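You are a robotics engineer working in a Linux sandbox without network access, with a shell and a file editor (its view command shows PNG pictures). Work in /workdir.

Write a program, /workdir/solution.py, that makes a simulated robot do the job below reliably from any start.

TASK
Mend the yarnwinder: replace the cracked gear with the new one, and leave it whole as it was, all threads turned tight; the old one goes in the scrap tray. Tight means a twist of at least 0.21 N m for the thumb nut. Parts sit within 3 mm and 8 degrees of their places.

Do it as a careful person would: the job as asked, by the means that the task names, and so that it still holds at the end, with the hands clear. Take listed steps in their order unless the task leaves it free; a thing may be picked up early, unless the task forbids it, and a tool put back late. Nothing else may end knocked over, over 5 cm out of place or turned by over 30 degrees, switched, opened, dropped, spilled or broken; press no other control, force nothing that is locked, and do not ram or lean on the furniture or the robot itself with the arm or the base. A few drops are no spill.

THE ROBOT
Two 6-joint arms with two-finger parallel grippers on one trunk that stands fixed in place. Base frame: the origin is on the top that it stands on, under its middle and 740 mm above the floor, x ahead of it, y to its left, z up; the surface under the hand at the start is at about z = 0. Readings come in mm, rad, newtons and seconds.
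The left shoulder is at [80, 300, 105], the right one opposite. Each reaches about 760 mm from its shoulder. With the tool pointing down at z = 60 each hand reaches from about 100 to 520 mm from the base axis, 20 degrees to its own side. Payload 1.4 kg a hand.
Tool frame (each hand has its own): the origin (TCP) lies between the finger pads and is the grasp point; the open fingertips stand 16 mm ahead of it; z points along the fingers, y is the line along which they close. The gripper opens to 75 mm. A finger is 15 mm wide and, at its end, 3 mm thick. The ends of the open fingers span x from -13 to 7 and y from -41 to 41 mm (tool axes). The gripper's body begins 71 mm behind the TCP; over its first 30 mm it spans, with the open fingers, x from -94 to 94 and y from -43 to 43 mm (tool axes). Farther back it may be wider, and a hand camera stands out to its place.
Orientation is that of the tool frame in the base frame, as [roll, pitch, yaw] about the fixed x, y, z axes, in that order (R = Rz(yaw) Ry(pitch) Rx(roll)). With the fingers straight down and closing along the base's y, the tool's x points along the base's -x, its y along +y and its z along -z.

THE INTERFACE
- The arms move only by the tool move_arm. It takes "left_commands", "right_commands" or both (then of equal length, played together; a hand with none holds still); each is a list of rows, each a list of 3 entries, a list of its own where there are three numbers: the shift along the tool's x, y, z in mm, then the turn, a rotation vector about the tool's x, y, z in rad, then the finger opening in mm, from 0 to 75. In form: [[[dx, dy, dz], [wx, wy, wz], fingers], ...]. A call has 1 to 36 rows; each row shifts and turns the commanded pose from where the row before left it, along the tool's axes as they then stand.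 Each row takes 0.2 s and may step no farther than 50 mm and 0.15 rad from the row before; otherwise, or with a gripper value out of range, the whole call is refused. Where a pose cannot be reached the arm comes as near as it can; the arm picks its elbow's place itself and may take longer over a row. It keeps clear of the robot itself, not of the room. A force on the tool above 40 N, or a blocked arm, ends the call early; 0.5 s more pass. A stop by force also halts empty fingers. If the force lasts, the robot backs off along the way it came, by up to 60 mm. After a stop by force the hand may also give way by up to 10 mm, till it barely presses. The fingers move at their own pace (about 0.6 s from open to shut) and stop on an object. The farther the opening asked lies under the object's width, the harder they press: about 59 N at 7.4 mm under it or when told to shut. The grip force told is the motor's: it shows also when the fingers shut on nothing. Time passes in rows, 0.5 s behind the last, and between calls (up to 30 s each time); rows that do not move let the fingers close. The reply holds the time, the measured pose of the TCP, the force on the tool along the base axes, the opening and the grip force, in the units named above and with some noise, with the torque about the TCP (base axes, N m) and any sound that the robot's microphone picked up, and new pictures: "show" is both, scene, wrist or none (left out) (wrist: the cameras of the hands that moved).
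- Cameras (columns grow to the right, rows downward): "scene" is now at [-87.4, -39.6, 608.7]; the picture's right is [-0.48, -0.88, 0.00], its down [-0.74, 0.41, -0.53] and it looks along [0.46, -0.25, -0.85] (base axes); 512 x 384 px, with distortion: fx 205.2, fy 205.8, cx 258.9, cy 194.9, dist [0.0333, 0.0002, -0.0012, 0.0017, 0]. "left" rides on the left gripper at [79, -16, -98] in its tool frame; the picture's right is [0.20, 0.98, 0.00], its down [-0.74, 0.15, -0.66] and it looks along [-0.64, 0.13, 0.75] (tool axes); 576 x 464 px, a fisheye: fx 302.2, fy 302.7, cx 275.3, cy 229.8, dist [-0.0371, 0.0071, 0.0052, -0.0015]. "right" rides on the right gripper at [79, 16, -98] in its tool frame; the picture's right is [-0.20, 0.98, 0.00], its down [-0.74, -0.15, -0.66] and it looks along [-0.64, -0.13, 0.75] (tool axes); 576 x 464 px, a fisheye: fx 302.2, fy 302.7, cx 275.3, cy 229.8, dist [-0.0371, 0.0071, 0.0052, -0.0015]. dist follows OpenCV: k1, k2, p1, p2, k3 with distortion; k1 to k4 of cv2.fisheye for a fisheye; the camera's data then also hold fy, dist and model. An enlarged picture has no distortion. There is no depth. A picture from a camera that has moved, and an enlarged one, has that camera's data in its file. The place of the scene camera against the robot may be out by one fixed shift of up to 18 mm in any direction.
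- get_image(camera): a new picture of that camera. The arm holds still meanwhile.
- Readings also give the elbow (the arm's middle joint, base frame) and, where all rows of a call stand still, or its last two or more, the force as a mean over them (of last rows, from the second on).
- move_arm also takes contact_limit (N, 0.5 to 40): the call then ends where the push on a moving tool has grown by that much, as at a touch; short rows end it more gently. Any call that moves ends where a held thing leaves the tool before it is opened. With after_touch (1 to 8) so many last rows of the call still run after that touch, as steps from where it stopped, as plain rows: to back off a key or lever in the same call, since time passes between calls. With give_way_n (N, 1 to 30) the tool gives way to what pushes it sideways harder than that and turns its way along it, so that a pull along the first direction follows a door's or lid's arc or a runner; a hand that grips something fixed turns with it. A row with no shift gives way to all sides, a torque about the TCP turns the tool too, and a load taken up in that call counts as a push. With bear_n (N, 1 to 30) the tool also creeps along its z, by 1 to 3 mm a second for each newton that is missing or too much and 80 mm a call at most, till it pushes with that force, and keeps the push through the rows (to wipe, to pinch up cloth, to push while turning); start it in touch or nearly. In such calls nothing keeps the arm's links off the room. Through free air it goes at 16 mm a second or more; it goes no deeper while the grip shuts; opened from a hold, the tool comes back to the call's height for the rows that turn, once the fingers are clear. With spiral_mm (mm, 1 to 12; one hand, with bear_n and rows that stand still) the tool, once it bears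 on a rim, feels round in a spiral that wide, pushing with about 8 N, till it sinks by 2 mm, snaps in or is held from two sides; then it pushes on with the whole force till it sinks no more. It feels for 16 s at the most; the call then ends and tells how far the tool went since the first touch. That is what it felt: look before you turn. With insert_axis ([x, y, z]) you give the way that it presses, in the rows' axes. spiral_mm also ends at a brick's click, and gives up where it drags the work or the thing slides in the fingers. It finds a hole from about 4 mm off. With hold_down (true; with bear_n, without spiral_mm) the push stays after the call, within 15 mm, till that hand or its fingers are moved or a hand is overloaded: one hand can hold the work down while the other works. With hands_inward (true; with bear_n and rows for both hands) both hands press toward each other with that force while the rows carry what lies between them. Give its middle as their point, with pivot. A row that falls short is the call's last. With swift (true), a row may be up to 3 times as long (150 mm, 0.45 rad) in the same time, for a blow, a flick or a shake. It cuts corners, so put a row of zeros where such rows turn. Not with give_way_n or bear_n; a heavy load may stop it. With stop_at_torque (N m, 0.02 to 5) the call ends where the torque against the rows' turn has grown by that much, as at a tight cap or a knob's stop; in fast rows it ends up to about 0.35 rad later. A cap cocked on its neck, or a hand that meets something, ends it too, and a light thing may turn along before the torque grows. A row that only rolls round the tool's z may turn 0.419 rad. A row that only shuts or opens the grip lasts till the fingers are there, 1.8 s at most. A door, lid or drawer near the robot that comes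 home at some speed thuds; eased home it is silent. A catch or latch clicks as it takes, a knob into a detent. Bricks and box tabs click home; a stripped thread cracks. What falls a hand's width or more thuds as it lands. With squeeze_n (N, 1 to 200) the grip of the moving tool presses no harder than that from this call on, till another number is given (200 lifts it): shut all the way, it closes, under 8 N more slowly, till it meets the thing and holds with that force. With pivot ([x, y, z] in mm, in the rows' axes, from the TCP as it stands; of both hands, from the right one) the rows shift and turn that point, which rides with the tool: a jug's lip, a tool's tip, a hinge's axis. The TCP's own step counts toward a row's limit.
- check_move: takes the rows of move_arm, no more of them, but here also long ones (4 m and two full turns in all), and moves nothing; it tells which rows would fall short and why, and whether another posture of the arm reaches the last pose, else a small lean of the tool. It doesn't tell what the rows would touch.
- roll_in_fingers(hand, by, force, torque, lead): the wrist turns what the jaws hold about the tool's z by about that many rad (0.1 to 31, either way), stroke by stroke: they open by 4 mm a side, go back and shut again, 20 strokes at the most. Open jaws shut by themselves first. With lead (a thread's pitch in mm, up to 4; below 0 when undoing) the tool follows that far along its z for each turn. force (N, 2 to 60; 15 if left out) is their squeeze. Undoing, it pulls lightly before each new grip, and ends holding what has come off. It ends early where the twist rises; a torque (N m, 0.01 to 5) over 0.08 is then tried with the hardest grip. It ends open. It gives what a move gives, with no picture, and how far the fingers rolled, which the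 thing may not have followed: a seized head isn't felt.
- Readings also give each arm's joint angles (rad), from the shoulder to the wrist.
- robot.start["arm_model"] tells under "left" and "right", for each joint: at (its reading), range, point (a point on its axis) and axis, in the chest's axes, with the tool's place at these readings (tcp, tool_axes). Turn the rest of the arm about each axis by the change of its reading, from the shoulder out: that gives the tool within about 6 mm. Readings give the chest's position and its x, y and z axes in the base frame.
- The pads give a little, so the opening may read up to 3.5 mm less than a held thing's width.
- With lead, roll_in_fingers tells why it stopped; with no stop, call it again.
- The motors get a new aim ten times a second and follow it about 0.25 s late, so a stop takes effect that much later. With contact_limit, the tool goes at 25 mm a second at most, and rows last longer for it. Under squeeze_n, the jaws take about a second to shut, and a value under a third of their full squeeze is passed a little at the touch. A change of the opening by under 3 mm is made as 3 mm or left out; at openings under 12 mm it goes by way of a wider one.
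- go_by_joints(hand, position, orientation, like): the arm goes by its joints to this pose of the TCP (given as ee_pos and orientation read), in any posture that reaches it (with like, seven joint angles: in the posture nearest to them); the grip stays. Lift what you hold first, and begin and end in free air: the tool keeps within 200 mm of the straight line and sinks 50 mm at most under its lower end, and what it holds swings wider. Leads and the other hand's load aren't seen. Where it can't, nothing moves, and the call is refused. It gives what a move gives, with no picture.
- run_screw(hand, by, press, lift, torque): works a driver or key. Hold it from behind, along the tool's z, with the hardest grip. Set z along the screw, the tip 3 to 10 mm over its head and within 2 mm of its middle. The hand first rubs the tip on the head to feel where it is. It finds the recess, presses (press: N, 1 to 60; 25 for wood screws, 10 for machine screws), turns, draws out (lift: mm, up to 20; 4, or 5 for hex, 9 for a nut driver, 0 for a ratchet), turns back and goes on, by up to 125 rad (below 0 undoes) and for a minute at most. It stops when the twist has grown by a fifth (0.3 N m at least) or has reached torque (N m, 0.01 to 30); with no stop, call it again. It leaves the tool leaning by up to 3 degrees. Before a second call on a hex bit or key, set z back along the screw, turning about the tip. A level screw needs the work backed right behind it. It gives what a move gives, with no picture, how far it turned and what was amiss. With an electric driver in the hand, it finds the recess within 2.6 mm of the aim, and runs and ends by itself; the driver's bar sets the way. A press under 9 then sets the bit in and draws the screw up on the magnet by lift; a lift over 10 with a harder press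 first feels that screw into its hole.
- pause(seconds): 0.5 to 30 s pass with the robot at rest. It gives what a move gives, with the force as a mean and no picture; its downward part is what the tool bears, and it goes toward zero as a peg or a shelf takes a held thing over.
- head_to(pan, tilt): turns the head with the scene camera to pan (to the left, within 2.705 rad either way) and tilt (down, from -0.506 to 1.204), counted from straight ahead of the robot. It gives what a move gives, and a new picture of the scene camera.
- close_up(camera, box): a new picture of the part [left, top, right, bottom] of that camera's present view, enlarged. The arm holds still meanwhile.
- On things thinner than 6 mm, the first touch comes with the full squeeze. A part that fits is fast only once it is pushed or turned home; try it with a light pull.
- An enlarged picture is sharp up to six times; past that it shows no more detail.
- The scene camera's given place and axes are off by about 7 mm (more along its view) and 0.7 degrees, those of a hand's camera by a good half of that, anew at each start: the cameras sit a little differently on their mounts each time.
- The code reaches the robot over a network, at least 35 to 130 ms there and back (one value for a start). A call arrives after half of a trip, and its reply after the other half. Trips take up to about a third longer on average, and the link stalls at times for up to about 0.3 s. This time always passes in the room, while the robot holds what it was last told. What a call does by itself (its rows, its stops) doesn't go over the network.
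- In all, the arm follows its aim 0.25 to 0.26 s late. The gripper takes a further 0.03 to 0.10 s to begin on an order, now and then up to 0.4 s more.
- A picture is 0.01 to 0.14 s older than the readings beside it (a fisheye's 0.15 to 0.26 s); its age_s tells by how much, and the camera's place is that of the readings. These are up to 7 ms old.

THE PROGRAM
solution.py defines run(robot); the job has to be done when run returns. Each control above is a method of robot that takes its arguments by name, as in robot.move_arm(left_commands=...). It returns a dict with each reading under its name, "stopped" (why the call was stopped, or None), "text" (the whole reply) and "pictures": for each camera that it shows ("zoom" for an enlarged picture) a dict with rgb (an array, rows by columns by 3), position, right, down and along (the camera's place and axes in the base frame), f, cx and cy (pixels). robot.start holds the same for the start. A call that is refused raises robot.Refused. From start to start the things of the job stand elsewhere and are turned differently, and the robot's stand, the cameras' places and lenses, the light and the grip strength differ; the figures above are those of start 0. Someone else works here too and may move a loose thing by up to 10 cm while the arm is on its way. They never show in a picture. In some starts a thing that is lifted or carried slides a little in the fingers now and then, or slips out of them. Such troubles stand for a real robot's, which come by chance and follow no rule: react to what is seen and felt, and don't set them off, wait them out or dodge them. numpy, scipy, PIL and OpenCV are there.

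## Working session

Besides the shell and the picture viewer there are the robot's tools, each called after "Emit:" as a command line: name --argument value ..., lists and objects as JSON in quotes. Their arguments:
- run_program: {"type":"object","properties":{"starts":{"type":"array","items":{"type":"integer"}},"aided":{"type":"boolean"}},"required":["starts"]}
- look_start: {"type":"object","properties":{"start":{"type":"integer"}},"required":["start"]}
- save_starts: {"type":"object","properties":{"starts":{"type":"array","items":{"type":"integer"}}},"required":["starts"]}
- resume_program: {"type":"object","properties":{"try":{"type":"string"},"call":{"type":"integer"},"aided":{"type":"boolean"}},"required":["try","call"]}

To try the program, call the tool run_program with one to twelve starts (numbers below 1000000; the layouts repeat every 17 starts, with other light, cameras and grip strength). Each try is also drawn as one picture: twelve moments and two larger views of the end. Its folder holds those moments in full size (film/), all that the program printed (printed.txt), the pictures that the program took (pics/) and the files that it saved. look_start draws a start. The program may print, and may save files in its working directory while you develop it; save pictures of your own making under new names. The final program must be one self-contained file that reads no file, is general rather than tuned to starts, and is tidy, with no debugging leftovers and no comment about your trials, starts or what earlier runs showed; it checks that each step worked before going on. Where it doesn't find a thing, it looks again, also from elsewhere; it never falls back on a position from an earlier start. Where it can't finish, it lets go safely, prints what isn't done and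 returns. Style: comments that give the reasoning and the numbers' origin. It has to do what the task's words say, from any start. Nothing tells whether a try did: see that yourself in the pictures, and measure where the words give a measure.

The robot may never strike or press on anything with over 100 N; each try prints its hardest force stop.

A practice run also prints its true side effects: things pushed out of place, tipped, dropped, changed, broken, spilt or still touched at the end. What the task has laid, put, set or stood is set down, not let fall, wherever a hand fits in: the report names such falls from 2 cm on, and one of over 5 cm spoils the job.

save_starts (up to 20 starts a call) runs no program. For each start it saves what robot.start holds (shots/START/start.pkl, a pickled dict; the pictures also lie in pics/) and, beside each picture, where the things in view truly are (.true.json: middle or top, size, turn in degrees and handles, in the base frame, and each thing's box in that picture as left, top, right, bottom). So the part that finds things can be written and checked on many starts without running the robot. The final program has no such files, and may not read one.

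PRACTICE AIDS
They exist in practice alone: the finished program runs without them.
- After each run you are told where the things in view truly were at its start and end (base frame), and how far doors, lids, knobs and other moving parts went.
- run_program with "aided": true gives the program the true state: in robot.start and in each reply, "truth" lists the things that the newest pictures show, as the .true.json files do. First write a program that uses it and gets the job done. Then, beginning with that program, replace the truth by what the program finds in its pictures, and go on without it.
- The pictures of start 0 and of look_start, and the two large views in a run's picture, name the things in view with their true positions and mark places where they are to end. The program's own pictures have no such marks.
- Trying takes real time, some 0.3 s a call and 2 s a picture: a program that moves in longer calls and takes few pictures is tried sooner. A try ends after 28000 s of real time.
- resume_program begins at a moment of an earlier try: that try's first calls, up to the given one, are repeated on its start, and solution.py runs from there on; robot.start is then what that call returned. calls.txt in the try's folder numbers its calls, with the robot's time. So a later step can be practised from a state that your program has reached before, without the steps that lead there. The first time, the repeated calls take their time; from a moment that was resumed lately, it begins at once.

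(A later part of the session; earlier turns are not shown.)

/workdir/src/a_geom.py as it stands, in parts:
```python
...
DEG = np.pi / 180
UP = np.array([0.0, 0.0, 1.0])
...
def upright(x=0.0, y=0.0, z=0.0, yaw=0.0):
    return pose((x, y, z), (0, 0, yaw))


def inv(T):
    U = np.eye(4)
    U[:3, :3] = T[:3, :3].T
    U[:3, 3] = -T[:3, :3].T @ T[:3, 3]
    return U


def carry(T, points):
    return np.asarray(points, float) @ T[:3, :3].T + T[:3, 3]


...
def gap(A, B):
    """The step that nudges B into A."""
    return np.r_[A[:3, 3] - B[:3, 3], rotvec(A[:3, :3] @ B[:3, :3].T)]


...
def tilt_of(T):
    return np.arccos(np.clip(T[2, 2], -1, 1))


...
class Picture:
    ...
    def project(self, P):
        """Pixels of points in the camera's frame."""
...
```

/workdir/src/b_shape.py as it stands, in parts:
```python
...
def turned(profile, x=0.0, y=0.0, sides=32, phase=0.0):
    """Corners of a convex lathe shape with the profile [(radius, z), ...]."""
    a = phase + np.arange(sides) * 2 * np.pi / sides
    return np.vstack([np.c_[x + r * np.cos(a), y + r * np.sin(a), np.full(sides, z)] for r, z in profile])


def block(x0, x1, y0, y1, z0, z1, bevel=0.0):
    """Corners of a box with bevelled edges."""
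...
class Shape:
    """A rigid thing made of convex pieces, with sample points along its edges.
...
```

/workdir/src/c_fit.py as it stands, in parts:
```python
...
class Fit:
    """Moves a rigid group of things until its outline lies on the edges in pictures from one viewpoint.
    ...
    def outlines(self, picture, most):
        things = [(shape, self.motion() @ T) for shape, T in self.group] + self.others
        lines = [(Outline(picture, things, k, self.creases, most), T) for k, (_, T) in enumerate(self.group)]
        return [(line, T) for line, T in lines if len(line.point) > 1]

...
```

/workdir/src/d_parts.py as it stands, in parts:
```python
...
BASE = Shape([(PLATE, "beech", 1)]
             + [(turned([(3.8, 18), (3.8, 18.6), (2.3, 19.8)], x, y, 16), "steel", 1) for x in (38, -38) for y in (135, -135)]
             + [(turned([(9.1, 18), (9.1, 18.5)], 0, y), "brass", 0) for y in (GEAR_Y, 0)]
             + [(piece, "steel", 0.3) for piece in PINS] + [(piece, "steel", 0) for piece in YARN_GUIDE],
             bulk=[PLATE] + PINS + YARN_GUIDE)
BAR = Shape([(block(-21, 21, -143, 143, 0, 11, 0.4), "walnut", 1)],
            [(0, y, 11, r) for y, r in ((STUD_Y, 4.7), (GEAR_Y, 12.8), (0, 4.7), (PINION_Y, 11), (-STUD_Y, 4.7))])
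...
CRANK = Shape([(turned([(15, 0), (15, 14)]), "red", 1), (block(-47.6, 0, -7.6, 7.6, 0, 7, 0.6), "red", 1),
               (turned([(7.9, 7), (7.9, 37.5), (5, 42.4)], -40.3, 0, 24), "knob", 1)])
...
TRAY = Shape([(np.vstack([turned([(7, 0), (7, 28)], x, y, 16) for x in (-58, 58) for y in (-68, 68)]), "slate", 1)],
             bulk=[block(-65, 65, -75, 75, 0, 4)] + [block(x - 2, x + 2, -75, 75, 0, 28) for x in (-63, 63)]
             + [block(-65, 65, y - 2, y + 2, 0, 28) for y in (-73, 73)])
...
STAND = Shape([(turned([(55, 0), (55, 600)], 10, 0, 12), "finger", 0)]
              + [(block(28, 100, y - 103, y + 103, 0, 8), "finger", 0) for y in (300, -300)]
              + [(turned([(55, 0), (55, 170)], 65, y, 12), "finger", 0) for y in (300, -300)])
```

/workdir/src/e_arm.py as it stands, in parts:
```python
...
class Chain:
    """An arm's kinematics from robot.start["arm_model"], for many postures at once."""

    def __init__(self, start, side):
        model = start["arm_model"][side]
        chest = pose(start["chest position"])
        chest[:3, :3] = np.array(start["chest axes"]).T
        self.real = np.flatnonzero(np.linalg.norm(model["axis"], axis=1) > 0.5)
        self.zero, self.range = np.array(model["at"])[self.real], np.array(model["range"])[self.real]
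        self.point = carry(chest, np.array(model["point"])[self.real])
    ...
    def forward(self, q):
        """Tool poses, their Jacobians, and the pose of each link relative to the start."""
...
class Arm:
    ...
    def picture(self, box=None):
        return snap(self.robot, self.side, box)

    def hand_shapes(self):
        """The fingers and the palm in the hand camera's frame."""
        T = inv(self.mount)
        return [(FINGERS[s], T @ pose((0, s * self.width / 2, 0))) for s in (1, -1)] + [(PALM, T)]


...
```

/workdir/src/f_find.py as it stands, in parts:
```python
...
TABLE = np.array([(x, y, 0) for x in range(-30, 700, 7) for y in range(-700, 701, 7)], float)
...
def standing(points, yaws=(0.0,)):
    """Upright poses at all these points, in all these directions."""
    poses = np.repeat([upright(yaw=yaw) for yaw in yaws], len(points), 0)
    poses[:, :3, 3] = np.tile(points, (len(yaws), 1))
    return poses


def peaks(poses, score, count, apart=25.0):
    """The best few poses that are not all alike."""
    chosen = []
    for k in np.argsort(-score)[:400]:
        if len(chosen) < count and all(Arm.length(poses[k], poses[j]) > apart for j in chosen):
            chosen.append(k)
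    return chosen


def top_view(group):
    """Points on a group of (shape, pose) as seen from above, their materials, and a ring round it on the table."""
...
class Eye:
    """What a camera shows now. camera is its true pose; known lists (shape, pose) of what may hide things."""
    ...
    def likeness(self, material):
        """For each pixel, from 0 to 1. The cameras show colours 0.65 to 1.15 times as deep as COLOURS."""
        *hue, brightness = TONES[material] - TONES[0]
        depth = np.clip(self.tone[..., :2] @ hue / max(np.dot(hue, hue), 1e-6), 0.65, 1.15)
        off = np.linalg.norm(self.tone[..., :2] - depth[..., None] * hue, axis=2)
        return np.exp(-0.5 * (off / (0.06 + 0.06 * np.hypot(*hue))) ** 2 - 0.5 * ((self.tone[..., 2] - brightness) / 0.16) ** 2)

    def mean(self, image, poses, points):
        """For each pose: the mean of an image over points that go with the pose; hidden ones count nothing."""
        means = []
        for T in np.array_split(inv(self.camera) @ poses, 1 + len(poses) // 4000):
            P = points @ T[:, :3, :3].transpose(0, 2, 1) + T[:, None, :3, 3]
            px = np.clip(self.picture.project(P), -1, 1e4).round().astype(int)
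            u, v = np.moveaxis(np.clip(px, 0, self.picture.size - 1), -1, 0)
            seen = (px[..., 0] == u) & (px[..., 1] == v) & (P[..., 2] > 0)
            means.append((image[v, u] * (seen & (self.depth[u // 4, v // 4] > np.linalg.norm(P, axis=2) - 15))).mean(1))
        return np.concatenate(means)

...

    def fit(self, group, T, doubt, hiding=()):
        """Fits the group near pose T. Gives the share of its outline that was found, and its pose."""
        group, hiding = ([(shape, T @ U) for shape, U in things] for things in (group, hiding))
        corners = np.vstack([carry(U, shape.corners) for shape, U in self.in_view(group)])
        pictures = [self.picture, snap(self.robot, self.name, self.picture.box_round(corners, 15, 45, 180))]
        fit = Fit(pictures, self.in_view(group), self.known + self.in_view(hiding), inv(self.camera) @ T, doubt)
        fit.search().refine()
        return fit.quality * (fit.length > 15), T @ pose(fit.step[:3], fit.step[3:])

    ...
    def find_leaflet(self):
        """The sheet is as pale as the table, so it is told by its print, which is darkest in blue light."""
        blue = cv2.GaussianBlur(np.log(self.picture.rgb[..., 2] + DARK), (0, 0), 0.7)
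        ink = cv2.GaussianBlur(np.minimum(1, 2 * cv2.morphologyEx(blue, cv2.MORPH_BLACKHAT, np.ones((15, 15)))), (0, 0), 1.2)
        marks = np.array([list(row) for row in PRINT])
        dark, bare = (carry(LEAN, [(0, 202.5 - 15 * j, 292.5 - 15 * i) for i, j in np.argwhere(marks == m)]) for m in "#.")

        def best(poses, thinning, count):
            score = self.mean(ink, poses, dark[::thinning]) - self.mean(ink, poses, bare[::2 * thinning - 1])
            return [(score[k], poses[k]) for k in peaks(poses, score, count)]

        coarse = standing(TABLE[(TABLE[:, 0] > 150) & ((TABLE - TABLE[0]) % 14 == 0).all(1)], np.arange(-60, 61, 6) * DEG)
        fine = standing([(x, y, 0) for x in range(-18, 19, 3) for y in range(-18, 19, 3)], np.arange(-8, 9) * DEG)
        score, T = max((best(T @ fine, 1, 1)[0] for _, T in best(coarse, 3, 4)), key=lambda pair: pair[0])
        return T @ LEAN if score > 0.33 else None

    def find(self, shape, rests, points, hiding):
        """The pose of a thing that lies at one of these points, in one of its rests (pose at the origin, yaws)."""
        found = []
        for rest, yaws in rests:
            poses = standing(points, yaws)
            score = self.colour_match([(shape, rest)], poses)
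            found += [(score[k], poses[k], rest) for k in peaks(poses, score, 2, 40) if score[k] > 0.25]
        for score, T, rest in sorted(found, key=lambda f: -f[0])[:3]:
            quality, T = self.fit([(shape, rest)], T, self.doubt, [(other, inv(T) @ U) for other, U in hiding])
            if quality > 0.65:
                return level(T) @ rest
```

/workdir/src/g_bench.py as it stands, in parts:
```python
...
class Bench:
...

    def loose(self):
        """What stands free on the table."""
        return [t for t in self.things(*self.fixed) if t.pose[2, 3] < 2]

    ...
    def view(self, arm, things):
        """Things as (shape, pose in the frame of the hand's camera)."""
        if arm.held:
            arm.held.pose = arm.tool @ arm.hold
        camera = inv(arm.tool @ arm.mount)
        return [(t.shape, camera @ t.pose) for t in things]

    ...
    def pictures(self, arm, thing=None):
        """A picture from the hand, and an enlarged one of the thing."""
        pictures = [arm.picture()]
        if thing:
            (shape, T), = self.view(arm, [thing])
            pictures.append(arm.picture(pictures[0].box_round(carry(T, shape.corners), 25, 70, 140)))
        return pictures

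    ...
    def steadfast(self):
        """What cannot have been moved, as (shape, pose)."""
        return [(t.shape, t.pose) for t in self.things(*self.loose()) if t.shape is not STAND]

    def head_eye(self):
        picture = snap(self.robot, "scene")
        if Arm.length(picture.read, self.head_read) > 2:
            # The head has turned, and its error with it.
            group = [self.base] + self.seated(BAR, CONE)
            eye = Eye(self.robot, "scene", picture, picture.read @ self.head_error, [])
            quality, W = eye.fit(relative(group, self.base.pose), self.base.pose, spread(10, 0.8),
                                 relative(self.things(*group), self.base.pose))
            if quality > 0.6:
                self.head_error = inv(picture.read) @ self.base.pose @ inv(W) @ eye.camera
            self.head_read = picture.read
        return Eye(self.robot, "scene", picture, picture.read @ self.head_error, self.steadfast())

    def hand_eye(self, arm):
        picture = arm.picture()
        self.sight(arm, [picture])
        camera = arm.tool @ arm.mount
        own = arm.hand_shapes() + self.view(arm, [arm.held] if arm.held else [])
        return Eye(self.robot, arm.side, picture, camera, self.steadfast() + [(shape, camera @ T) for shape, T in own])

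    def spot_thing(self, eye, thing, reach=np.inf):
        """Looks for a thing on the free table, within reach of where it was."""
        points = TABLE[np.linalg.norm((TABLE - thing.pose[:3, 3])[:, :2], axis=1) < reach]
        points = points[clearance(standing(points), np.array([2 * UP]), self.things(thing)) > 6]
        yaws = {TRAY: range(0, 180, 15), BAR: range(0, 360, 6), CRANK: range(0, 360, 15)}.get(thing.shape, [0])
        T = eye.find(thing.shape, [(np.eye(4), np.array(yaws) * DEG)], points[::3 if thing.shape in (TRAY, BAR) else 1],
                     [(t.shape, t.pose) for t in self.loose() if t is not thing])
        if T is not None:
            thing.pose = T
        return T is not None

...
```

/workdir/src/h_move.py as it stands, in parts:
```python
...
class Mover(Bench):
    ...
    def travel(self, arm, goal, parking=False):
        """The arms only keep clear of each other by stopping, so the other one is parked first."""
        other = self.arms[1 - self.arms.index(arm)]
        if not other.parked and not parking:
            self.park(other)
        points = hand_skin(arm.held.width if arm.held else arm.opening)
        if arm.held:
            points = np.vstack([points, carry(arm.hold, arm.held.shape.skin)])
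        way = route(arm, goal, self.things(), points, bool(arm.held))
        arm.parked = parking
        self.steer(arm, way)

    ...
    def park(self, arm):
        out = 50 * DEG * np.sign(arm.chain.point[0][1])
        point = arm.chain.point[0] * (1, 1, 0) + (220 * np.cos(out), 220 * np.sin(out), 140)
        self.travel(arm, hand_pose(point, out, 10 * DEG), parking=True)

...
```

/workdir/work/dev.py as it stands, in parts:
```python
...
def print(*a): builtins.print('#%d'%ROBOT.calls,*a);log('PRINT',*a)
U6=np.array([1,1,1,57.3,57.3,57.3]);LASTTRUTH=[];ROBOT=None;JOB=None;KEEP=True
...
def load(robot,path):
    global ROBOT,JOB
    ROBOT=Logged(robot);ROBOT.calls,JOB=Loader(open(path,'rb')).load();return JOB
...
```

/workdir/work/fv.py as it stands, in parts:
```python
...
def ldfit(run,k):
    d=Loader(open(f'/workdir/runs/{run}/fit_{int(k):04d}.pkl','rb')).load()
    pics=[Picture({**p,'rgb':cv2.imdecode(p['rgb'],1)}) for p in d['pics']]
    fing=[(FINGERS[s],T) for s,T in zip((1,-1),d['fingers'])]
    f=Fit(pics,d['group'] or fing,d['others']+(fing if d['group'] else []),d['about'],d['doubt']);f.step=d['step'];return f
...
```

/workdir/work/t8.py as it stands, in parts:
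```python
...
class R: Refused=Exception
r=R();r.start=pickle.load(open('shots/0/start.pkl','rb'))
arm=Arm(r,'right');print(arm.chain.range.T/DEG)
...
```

View /workdir/work/a.png

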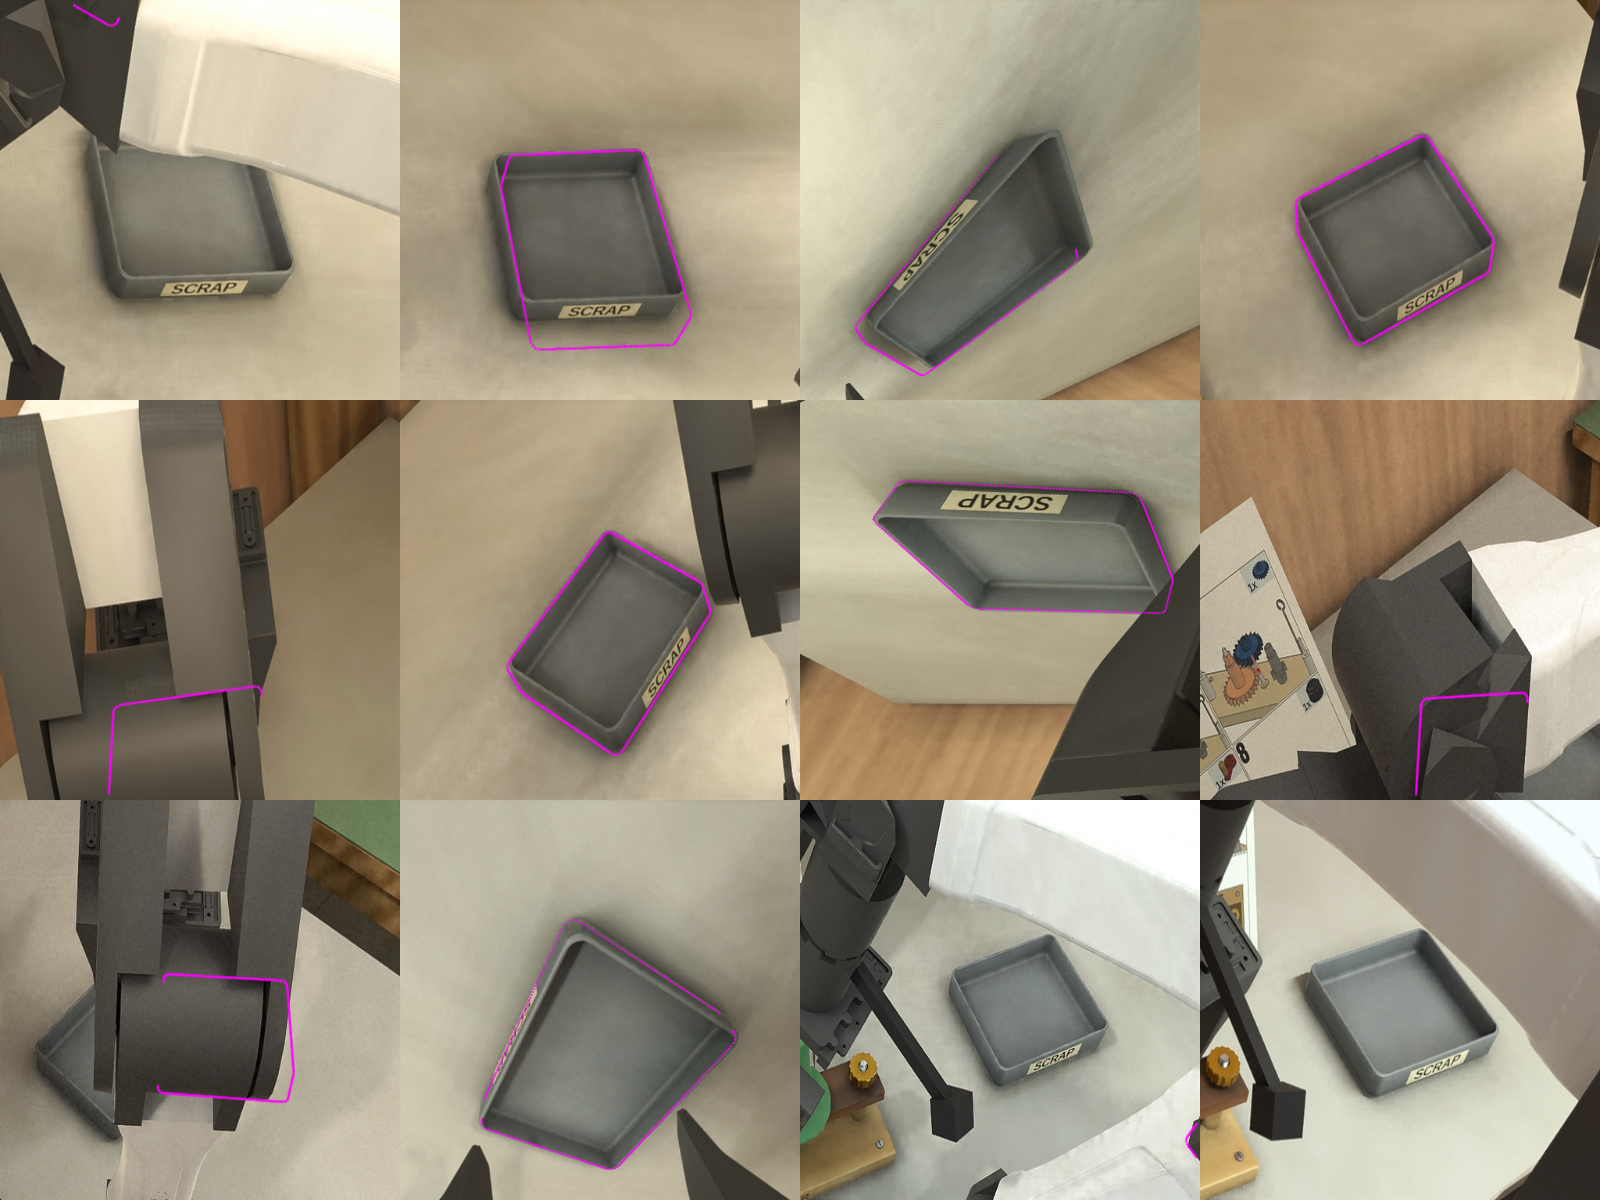

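```bash
cd /workdir && python3 - <<'E'
import pickle,numpy as np
s=pickle.load(open('shots/0/start.pkl','rb'));print(np.round(s['arm_model']['right']['point']),np.round(s['arm_model']['right']['axis'],2),s['arm_model']['right']['tcp'])
e=open('src/e_arm.py').read()
e=e.replace('''    def hand_shapes(self):''','''    def limbs(self):
        """The whole arm, rather too thick, as (shape, pose): this is what it may hide from the head's camera."""
        links, tool = self.chain.forward(self.q[None])[2], self.tool
        joints = [carry(link[0], point) + (tool - self.read)[:3, 3] for link, point in zip(links, self.chain.point)]
        ends = [joints[0] * (1, 1, 0), *joints[1:5], carry(tool, (-44, 0, -90))]
        ball = turned([(30, -52), (60, 0), (30, 52)], sides=8)
        pieces = [np.vstack([a + ball, b + ball]) for a, b in zip(ends, ends[1:])]
        pieces += [carry(tool, block(-75, 15, -55, 55, -100, 18)), carry(tool, block(0, 110, -40, 40, -135, -80))]
        return Shape([(piece, "finger", 0) for piece in pieces]), np.eye(4)

    def hand_shapes(self):''')
open('src/e_arm.py','w').write(e)
b=open('src/g_bench.py').read()
b=b.replace('''        return Eye(self.robot, "scene", picture, picture.read @ self.head_error, self.steadfast())''','''        hiding = self.steadfast() + [arm.limbs() for arm in self.arms] + [(STAND, np.eye(4))]
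        hiding += [(arm.held.shape, arm.tool @ arm.hold) for arm in self.arms if arm.held]
        return Eye(self.robot, "scene", picture, picture.read @ self.head_error, hiding)''')
b=b.replace('''        own = arm.hand_shapes() + self.view(arm, [arm.held] if arm.held else [])
        return Eye(self.robot, arm.side, picture, camera, self.steadfast() + [(shape, camera @ T) for shape, T in own])''','''        hiding = [(shape, camera @ T) for shape, T in arm.hand_shapes() + self.view(arm, [arm.held] if arm.held else [])]
        hiding += self.steadfast() + [self.other(arm).limbs(), (STAND, np.eye(4))]
        return Eye(self.robot, arm.side, picture, camera, hiding)''')
b=b.replace('''    def loose(self):''','''    def other(self, arm):
        return self.arms[arm is self.arms[0]]

    def loose(self):''')
b=b.replace('''        yaws = {TRAY: range(0, 180, 15), BAR: range(0, 360, 6), CRANK: range(0, 360, 15)}.get(thing.shape, [0])
        T = eye.find(thing.shape, [(np.eye(4), np.array(yaws) * DEG)], points[::3 if thing.shape in (TRAY, BAR) else 1],
                     [(t.shape, t.pose) for t in self.loose() if t is not thing])''','''        yaws = {TRAY: range(0, 180, 15), BAR: range(0, 360, 6), CRANK: range(0, 360, 15)}.get(thing.shape, [0])
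        T = eye.find(thing.shape, [(np.eye(4), np.array(yaws) * DEG)], thinned(points, 14 if thing.shape in (TRAY, BAR) else 7),
                     [(t.shape, t.pose) for t in self.loose() if t is not thing])''')
open('src/g_bench.py','w').write(b)
h=open('src/h_move.py').read()
h=h.replace('''        other = self.arms[1 - self.arms.index(arm)]
        if not other.parked and not parking:
            self.park(other)''','''        if not self.other(arm).parked and not parking:
            self.park(self.other(arm))''')
open('src/h_move.py','w').write(h)
f=open('src/f_find.py').read()
f=f.replace('''def peaks(''','''def thinned(points, spacing):
    return points[((points - TABLE[0]) % spacing == 0).all(1)]


def peaks(''')
f=f.replace("standing(TABLE[(TABLE[:, 0] > 150) & ((TABLE - TABLE[0]) % 14 == 0).all(1)], ","standing(thinned(TABLE[TABLE[:, 0] > 150], 14), ")
a=f.index('    def mean(');b=f.index('    def fit(')
f=f[:a]+'''    def sample(self, image, poses, points):
        """For each pose: an image's values at points that go with the pose; hidden ones count nothing."""
        values = []
        for T in np.array_split(inv(self.camera) @ poses, 1 + len(poses) // 4000):
            P = points @ T[:, :3, :3].transpose(0, 2, 1) + T[:, None, :3, 3]
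            px = np.clip(self.picture.project(P), -1, 1e4).round().astype(int)
            u, v = np.moveaxis(np.clip(px, 0, self.picture.size - 1), -1, 0)
            seen = (px[..., 0] == u) & (px[..., 1] == v) & (P[..., 2] > 0)
            values.append(image[v, u] * (seen & (self.depth[u // 4, v // 4] > np.linalg.norm(P, axis=2) - 15)))
        return np.concatenate(values)

    def colour_match(self, group, poses):
        """For each pose of the group: how far its colours show there, and not round it."""
        points, material, ring = top_view(group)
        kinds, counts = np.unique(material, return_counts=True)
        maps = [self.likeness(kind) for kind in kinds]
        inside = [self.sample(image, poses, points[material == kind]).mean(1) for kind, image in zip(kinds, maps)]
        # The thing hides its ring at table height on the far side, and at its own height on the near side.
        outside = np.minimum(*(self.sample(maps[counts.argmax()], poses, ring + z * UP) for z in (0, np.median(points[:, 2]))))
        return np.sqrt(counts) @ inside / np.sqrt(counts).sum() - 0.6 * outside.mean(1)

'''+f[b:]
f=f.replace("score = self.mean(ink, poses, dark[::thinning]) - self.mean(ink, poses, bare[::2 * thinning - 1])","score = self.sample(ink, poses, dark[::thinning]).mean(1) - self.sample(ink, poses, bare[::2 * thinning - 1]).mean(1)")
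f=f.replace('''            quality, T = self.fit([(shape, rest)], T, self.doubt, [(other, inv(T) @ U) for other, U in hiding])
            if quality > 0.65:''','''            quality, T = self.fit([(shape, rest)], T, self.doubt, [(other, inv(T) @ U) for other, U in hiding])
            if quality > 0.6 and tilt_of(T) < 6 * DEG:''')
f=f.replace("return fit.quality * (fit.length > 15), T","""# Half of the outline has to be in plain view.
        bare = Fit(pictures[:1], fit.group, [], fit.about, doubt)
        shown, whole = (sum(line.weight.sum() for line, _ in f.outlines(self.picture, 200)) for f in (fit, bare))
        return fit.quality * (fit.length > 15 and shown > 0.5 * whole), T""")
open('src/f_find.py','w').write(f)
E
cat > work/tt.py <<'E'
from fv import *
import time,vis
class Z:
    def __init__(s,f): s.f=f
vis.snap=lambda robot,name,box: robot.f.pictures[1]
ims=[]
for run,ks in {'017_start16':[7,15,18,21,27,30,48],'017_start10':[7,13,16],'017_start1':[8],'017_start12':[7]}.items():
  for k in ks:
    f=ldfit(run,k);Tb=[T for s,T in f.others if s is BASE][0];W=upright(300,-100);cam=W@inv(Tb)
    eye=Eye(Z(f),'scene' if f.pictures[0].model!='fisheye' else 'right',f.pictures[0],cam,[(s,cam@T) for s,T in f.others])
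    true=W@upright(40,-370);t=time.time();P=thinned(TABLE,14);P=P[np.linalg.norm(P-true[:3,3],axis=1)<70]
    poses=standing(P,np.arange(0,180,15)*DEG);sc=eye.colour_match([(TRAY,np.eye(4))],poses)
    pk=peaks(poses,sc,2,40);q,T=eye.fit([(TRAY,np.eye(4))],poses[pk[0]],eye.doubt)
    print(run,k,eye.name,[('%.2f'%sc[j],(gap(poses[j],true)*U6)[[0,1,5]].round()) for j in pk],'q%.2f'%q,(gap(T,true)*U6).round(1),'%.1fs'%(time.time()-t))
E
python3 work/tt.py
```

```text
[[  60. -300.  -41.]
 [  80. -300.    0.]
 [  80. -300.    0.]
 [  99. -300.  263.]
 [ 351. -298.  266.]
 [ 391. -298.  192.]
 [ 352. -298.  156.]] [[ 0.    0.    1.  ]
 [-0.01  1.    0.  ]
 [ 0.    0.    0.  ]
 [-0.01  1.    0.  ]
 [-0.01  1.    0.  ]
 [-1.   -0.01 -0.  ]
 [ 0.    0.01 -1.  ]] [308.3, -296.5, 25.3]
017_start16 7 scene [('0.43', array([-20.,   8., 165.])), ('0.42', array([-20.,   8.,   0.]))] q0.49 [-20.7   1.3  -1.1  20.3  -4.5 169.8] 0.2s
017_start16 15 scene [('0.69', array([8., 8., 0.])), ('0.68', array([ -6.,   8., 165.]))] q0.73 [ 5.5 -3.3 -9.   0.4  1.9 -0.6] 0.2s
017_start16 18 right [('0.64', array([-20.,  -6.,  90.])), ('0.61', array([-20.,  -6.,   0.]))] q0.54 [-29.8  -5.5   0.   -1.   -0.4  90.6] 0.2s
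017_start16 21 scene [('0.69', array([-6.,  8.,  0.])), ('0.68', array([ -6.,   8., 165.]))] q0.71 [ 3.2 -1.  -7.7  0.1  2.9 -0.9] 0.1s
017_start16 27 scene [('0.31', array([-20.,  64.,  75.])), ('0.30', array([-20.,  64.,  45.]))] q0.51 [-3.7 12.1  0.5  0.4  0.1 85. ] 0.1s
017_start16 30 scene [('0.69', array([ -6.,   8., 165.])), ('0.69', array([-6.,  8.,  0.]))] q0.68 [  3.    0.4  -6.9   5.4   1.  178.8] 0.1s
017_start16 48 right [('0.59', array([-6., -6.,  0.])), ('0.57', array([ -6.,   8., 165.]))] q0.84 [ 4.3 -2.1 -2.1 -0.5  1.6 -1.5] 0.2s
017_start10 7 scene [('0.34', array([  8.,  50., 105.])), ('0.31', array([22., 64., 75.]))] q0.32 [ 20.4  32.6   0.4  -0.6  -0.6 101.8] 0.1s
017_start10 13 scene [('0.54', array([ 8., 22.,  0.])), ('0.53', array([-6., 22., 90.]))] q0.36 [-7.5  4.2  2.3  3.1 -1.3 -2.8] 0.1s
017_start10 16 right [('0.62', array([-6.,  8., 15.])), ('0.61', array([ -6.,   8., 165.]))] q0.66 [ 1.8 -0.  -8.8 -1.7  1.4 -0.6] 0.2s
017_start1 8 scene [('0.36', array([8., 8., 0.])), ('0.34', array([-6., 36., 90.]))] q0.77 [ 4.3 -5.9 -6.6  1.2  0.9 -0.3] 0.1s
017_start12 7 scene [('0.30', array([-6.,  8.,  0.])), ('0.29', array([-6., 22., 90.]))] q0.77 [ 5.2 -5.2 -6.8 -0.8  1.4 -0.7] 0.1s
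```

```bash
cd /workdir; ls; wc -l src/*; cat work/build.sh; cat work/dev.py; cat work/ex6.py
```

```text
pics
runs
shots
solution.py
src
start0
work
  161 src/a_geom.py
  228 src/b_shape.py
   97 src/c_fit.py
   78 src/d_parts.py
  260 src/e_arm.py
  164 src/f_find.py
   84 src/f_plan.py
  252 src/g_bench.py
  269 src/h_move.py
  294 src/i_mend.py
 1887 total
#!/bin/bash
cd /workdir; cat src/*.py "$@" > solution.py; python3 -c "compile(open('solution.py').read(),'solution.py','exec')"

# ================= development harness
import pickle,sys,time,os,json,traceback
np.set_printoptions(precision=2,suppress=True,linewidth=200)
import builtins
_LOG=open('log.txt','w') if os.getcwd()!='/workdir' else open('/tmp/log.txt','w')
def log(*a,**k): builtins.print(*a,**k,file=_LOG,flush=True)
def print(*a): builtins.print('#%d'%ROBOT.calls,*a);log('PRINT',*a)
U6=np.array([1,1,1,57.3,57.3,57.3]);LASTTRUTH=[];ROBOT=None;JOB=None;KEEP=True
class Logged:
    def __init__(s,robot,calls=0):
        s.r=robot;s.start=robot.start;s.Refused=robot.Refused;s.calls=calls;s.t=0
    def __getattr__(s,n):
        if n.startswith('__'): raise AttributeError(n)
        def f(**k):
            global LASTTRUTH
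            s.calls+=1;r=getattr(s.r,n)(**k);s.t=r.get('t',s.t)
            if r.get('truth'): LASTTRUTH=r['truth']
            extra=[l for l in r['text'].split('\n') if l and not l.startswith(('left_','right_','chest','head','t:','left joints','right joints','truth','stops so far'))] if n not in('get_image','close_up') else []
            if extra: log('      [%d %s] %s'%(s.calls,n,' | '.join(extra)[:300]))
            return r
        return f
def report(arm,tag):
    log('   %-10s #%d t%.0f %s'%(tag,ROBOT.calls,ROBOT.t,arm.side[0]),arm.tool[:3,3].round(1),'yaw %.0f lean %.0f'%(hand_yaw(arm.tool)/DEG,np.arccos(-arm.tool[2,2])/DEG),'r-c',(gap(arm.read,arm.command)*U6).round(1),'F',arm.force.round(0),'Mz',arm.moment[2],'w',arm.width)
SHAPES={k:v for k,v in list(globals().items()) if isinstance(v,Shape)}
def sname(sh): return ([k for k,v in SHAPES.items() if v is sh] or ['finger'])[0]
class Saver(pickle.Pickler):
    def persistent_id(s,o):
        if isinstance(o,Logged): return 'ROBOT'
        if isinstance(o,Shape): return sname(o)
        if isinstance(o,type) and globals().get(o.__name__) is o and o.__module__ in('<run_path>','__main__','builtins'): return o.__name__
class Loader(pickle.Unpickler):
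    def persistent_load(s,n): return globals()[n]
def save(job,name):
    for a in job.arms: a.reply={k:v for k,v in a.reply.items() if k!='pictures'}
    Saver(open('ck_%s.pkl'%name,'wb')).dump((ROBOT.calls,job));log('== checkpoint',name,'call',ROBOT.calls,'t',ROBOT.t)
def load(robot,path):
    global ROBOT,JOB
    ROBOT=Logged(robot);ROBOT.calls,JOB=Loader(open(path,'rb')).load();return JOB
def begin(robot):
    global ROBOT,JOB
    ROBOT=Logged(robot);JOB=Mender(ROBOT);return JOB
def packed(p): return dict(rgb=cv2.imencode('.jpg',p.rgb.astype(np.uint8),[1,97,cv2.IMWRITE_JPEG_SAMPLING_FACTOR,cv2.IMWRITE_JPEG_SAMPLING_FACTOR_444])[1],f=p.f[0],fy=p.f[1],cx=p.centre[0],cy=p.centre[1],model=p.model,dist=p.dist,position=p.read[:3,3],right=p.read[:3,0],down=p.read[:3,1],along=p.read[:3,2])
_refine=Fit.refine;NFIT=[0]
def refine(s,*a,**k):
    _refine(s,*a,**k);NFIT[0]+=1;log('      fit%d %s q%.2f len%d'%(NFIT[0],'+'.join(sname(g[0]) for g in s.group),s.quality,s.length),(s.step*U6).round(1))
    if KEEP and (s.quality<0.72 or KEEP==2): Saver(open('fit_%04d.pkl'%NFIT[0],'wb')).dump(dict(pics=[packed(p) for p in s.pictures],group=s.group if sname(s.group[0][0])!='finger' else [],others=[o for o in s.others if sname(o[0])!='finger'],fingers=[T for sh,T in s.group+s.others if sname(sh)=='finger'],about=s.about,doubt=s.doubt,step=s.step,call=ROBOT.calls))
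    return s
Fit.refine=refine
def trace(cls,name,after):
    f=getattr(cls,name);static=isinstance(cls.__dict__[name],staticmethod)
    def g(*a,**k):
        r=f(*a,**k);after(r,*a,**k);return r
    setattr(cls,name,staticmethod(g) if static else g)
OFFSET=np.zeros(3)
def tru(part,T=None):
    T=part.pose if T is None else T
    if hasattr(JOB,'truthW'): T=JOB.truthW@inv(JOB.base.pose)@T
    out=[(np.linalg.norm(np.array(t['centre'])-T[:3,3]),t) for t in LASTTRUTH if t['name']==('thumb nut' if 'nut' in part.name else part.name)]
    if not out: return ()
    t=min(out,key=lambda x:x[0])[1];c=carry(T,(part.shape.corners.max(0)+part.shape.corners.min(0))/2)
    return 'est-true',(c-t['centre']).round(1),'yaw %.1f/%.0f tilt %.1f/%d'%(yaw_of(T)/DEG,wrap((t['yaw']+90)*DEG)/DEG,tilt_of(T)/DEG,t['tilt'])
def _fw(r,s):
    t=[t for t in s.robot.start.get('truth',[]) if t['name']=='bridge bar']
    if t: s.truthW=upright(*t[0]['centre'][:2]);log('winder error',gap(s.base.pose,s.truthW)*U6)
trace(Bench,'find_winder',_fw)
trace(Bench,'locate',lambda r,s,arm,pics,part,*a,**k:log('      #%d %s %s'%(ROBOT.calls,part.name,'at' if r else 'NOT at'),part.pose[:3,3].round(1),*tru(part)))
trace(Bench,'spot_thing',lambda r,s,eye,part,*a,**k:log('      #%d spot %s by %s: %s'%(ROBOT.calls,part.name,eye.name,r),part.pose[:3,3].round(1),*tru(part)))
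trace(Bench,'review',lambda r,*a:r and print('moved'))
def _held(arm,tag):
    report(arm,tag)
    if arm.held: log('         above seat %.1f'%(arm.tool@arm.hold-arm.held.seat)[2,3],*tru(arm.held,arm.tool@arm.hold))
trace(Arm,'bear',lambda r,s,*a,**k:_held(s,'bear'))
trace(Arm,'shift',lambda r,s,*a,**k:_held(s,'touch') if 'contact_limit' in k else report(s,'twist') if k.get('rest')==3 else None)
for _n in ('travel','reach_for','close_on','lift'): trace(Mover,_n,lambda r,s,arm,*a,_n=_n,**k:report(arm,_n))
for _n in ('straddle','aim','turn_home'): trace(Mender,_n,lambda r,s,arm,*a,_n=_n,**k:report(arm,_n))
trace(Mender,'plan_strokes',lambda r,*a:log('   strokes',r[0].side,round(r[1]/DEG),round(r[2]/DEG)))
trace(Mender,'stroke',lambda r,arm,*a,**k:report(arm,'stroke') if k else None)
def guarded(f):
    def run(robot):
        try: f(robot)
        except Exception as e: log(traceback.format_exc());print('FAILED',repr(e)[:300])
    return run
def do_steps(job,first=0,last=99):
    for k,(text,step,part) in list(enumerate(job.steps()))[first:last]:
        log('=====',k,text);job.persist(step,part);save(job,'%02d'%(k+1))
KEEP=2
@guarded
def run(robot):
    job=begin(robot);job.survey();save(job,'00')
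    for a in job.arms: job.park(a)
    job.head_eye();job.hand_eye(job.arms[0])
```

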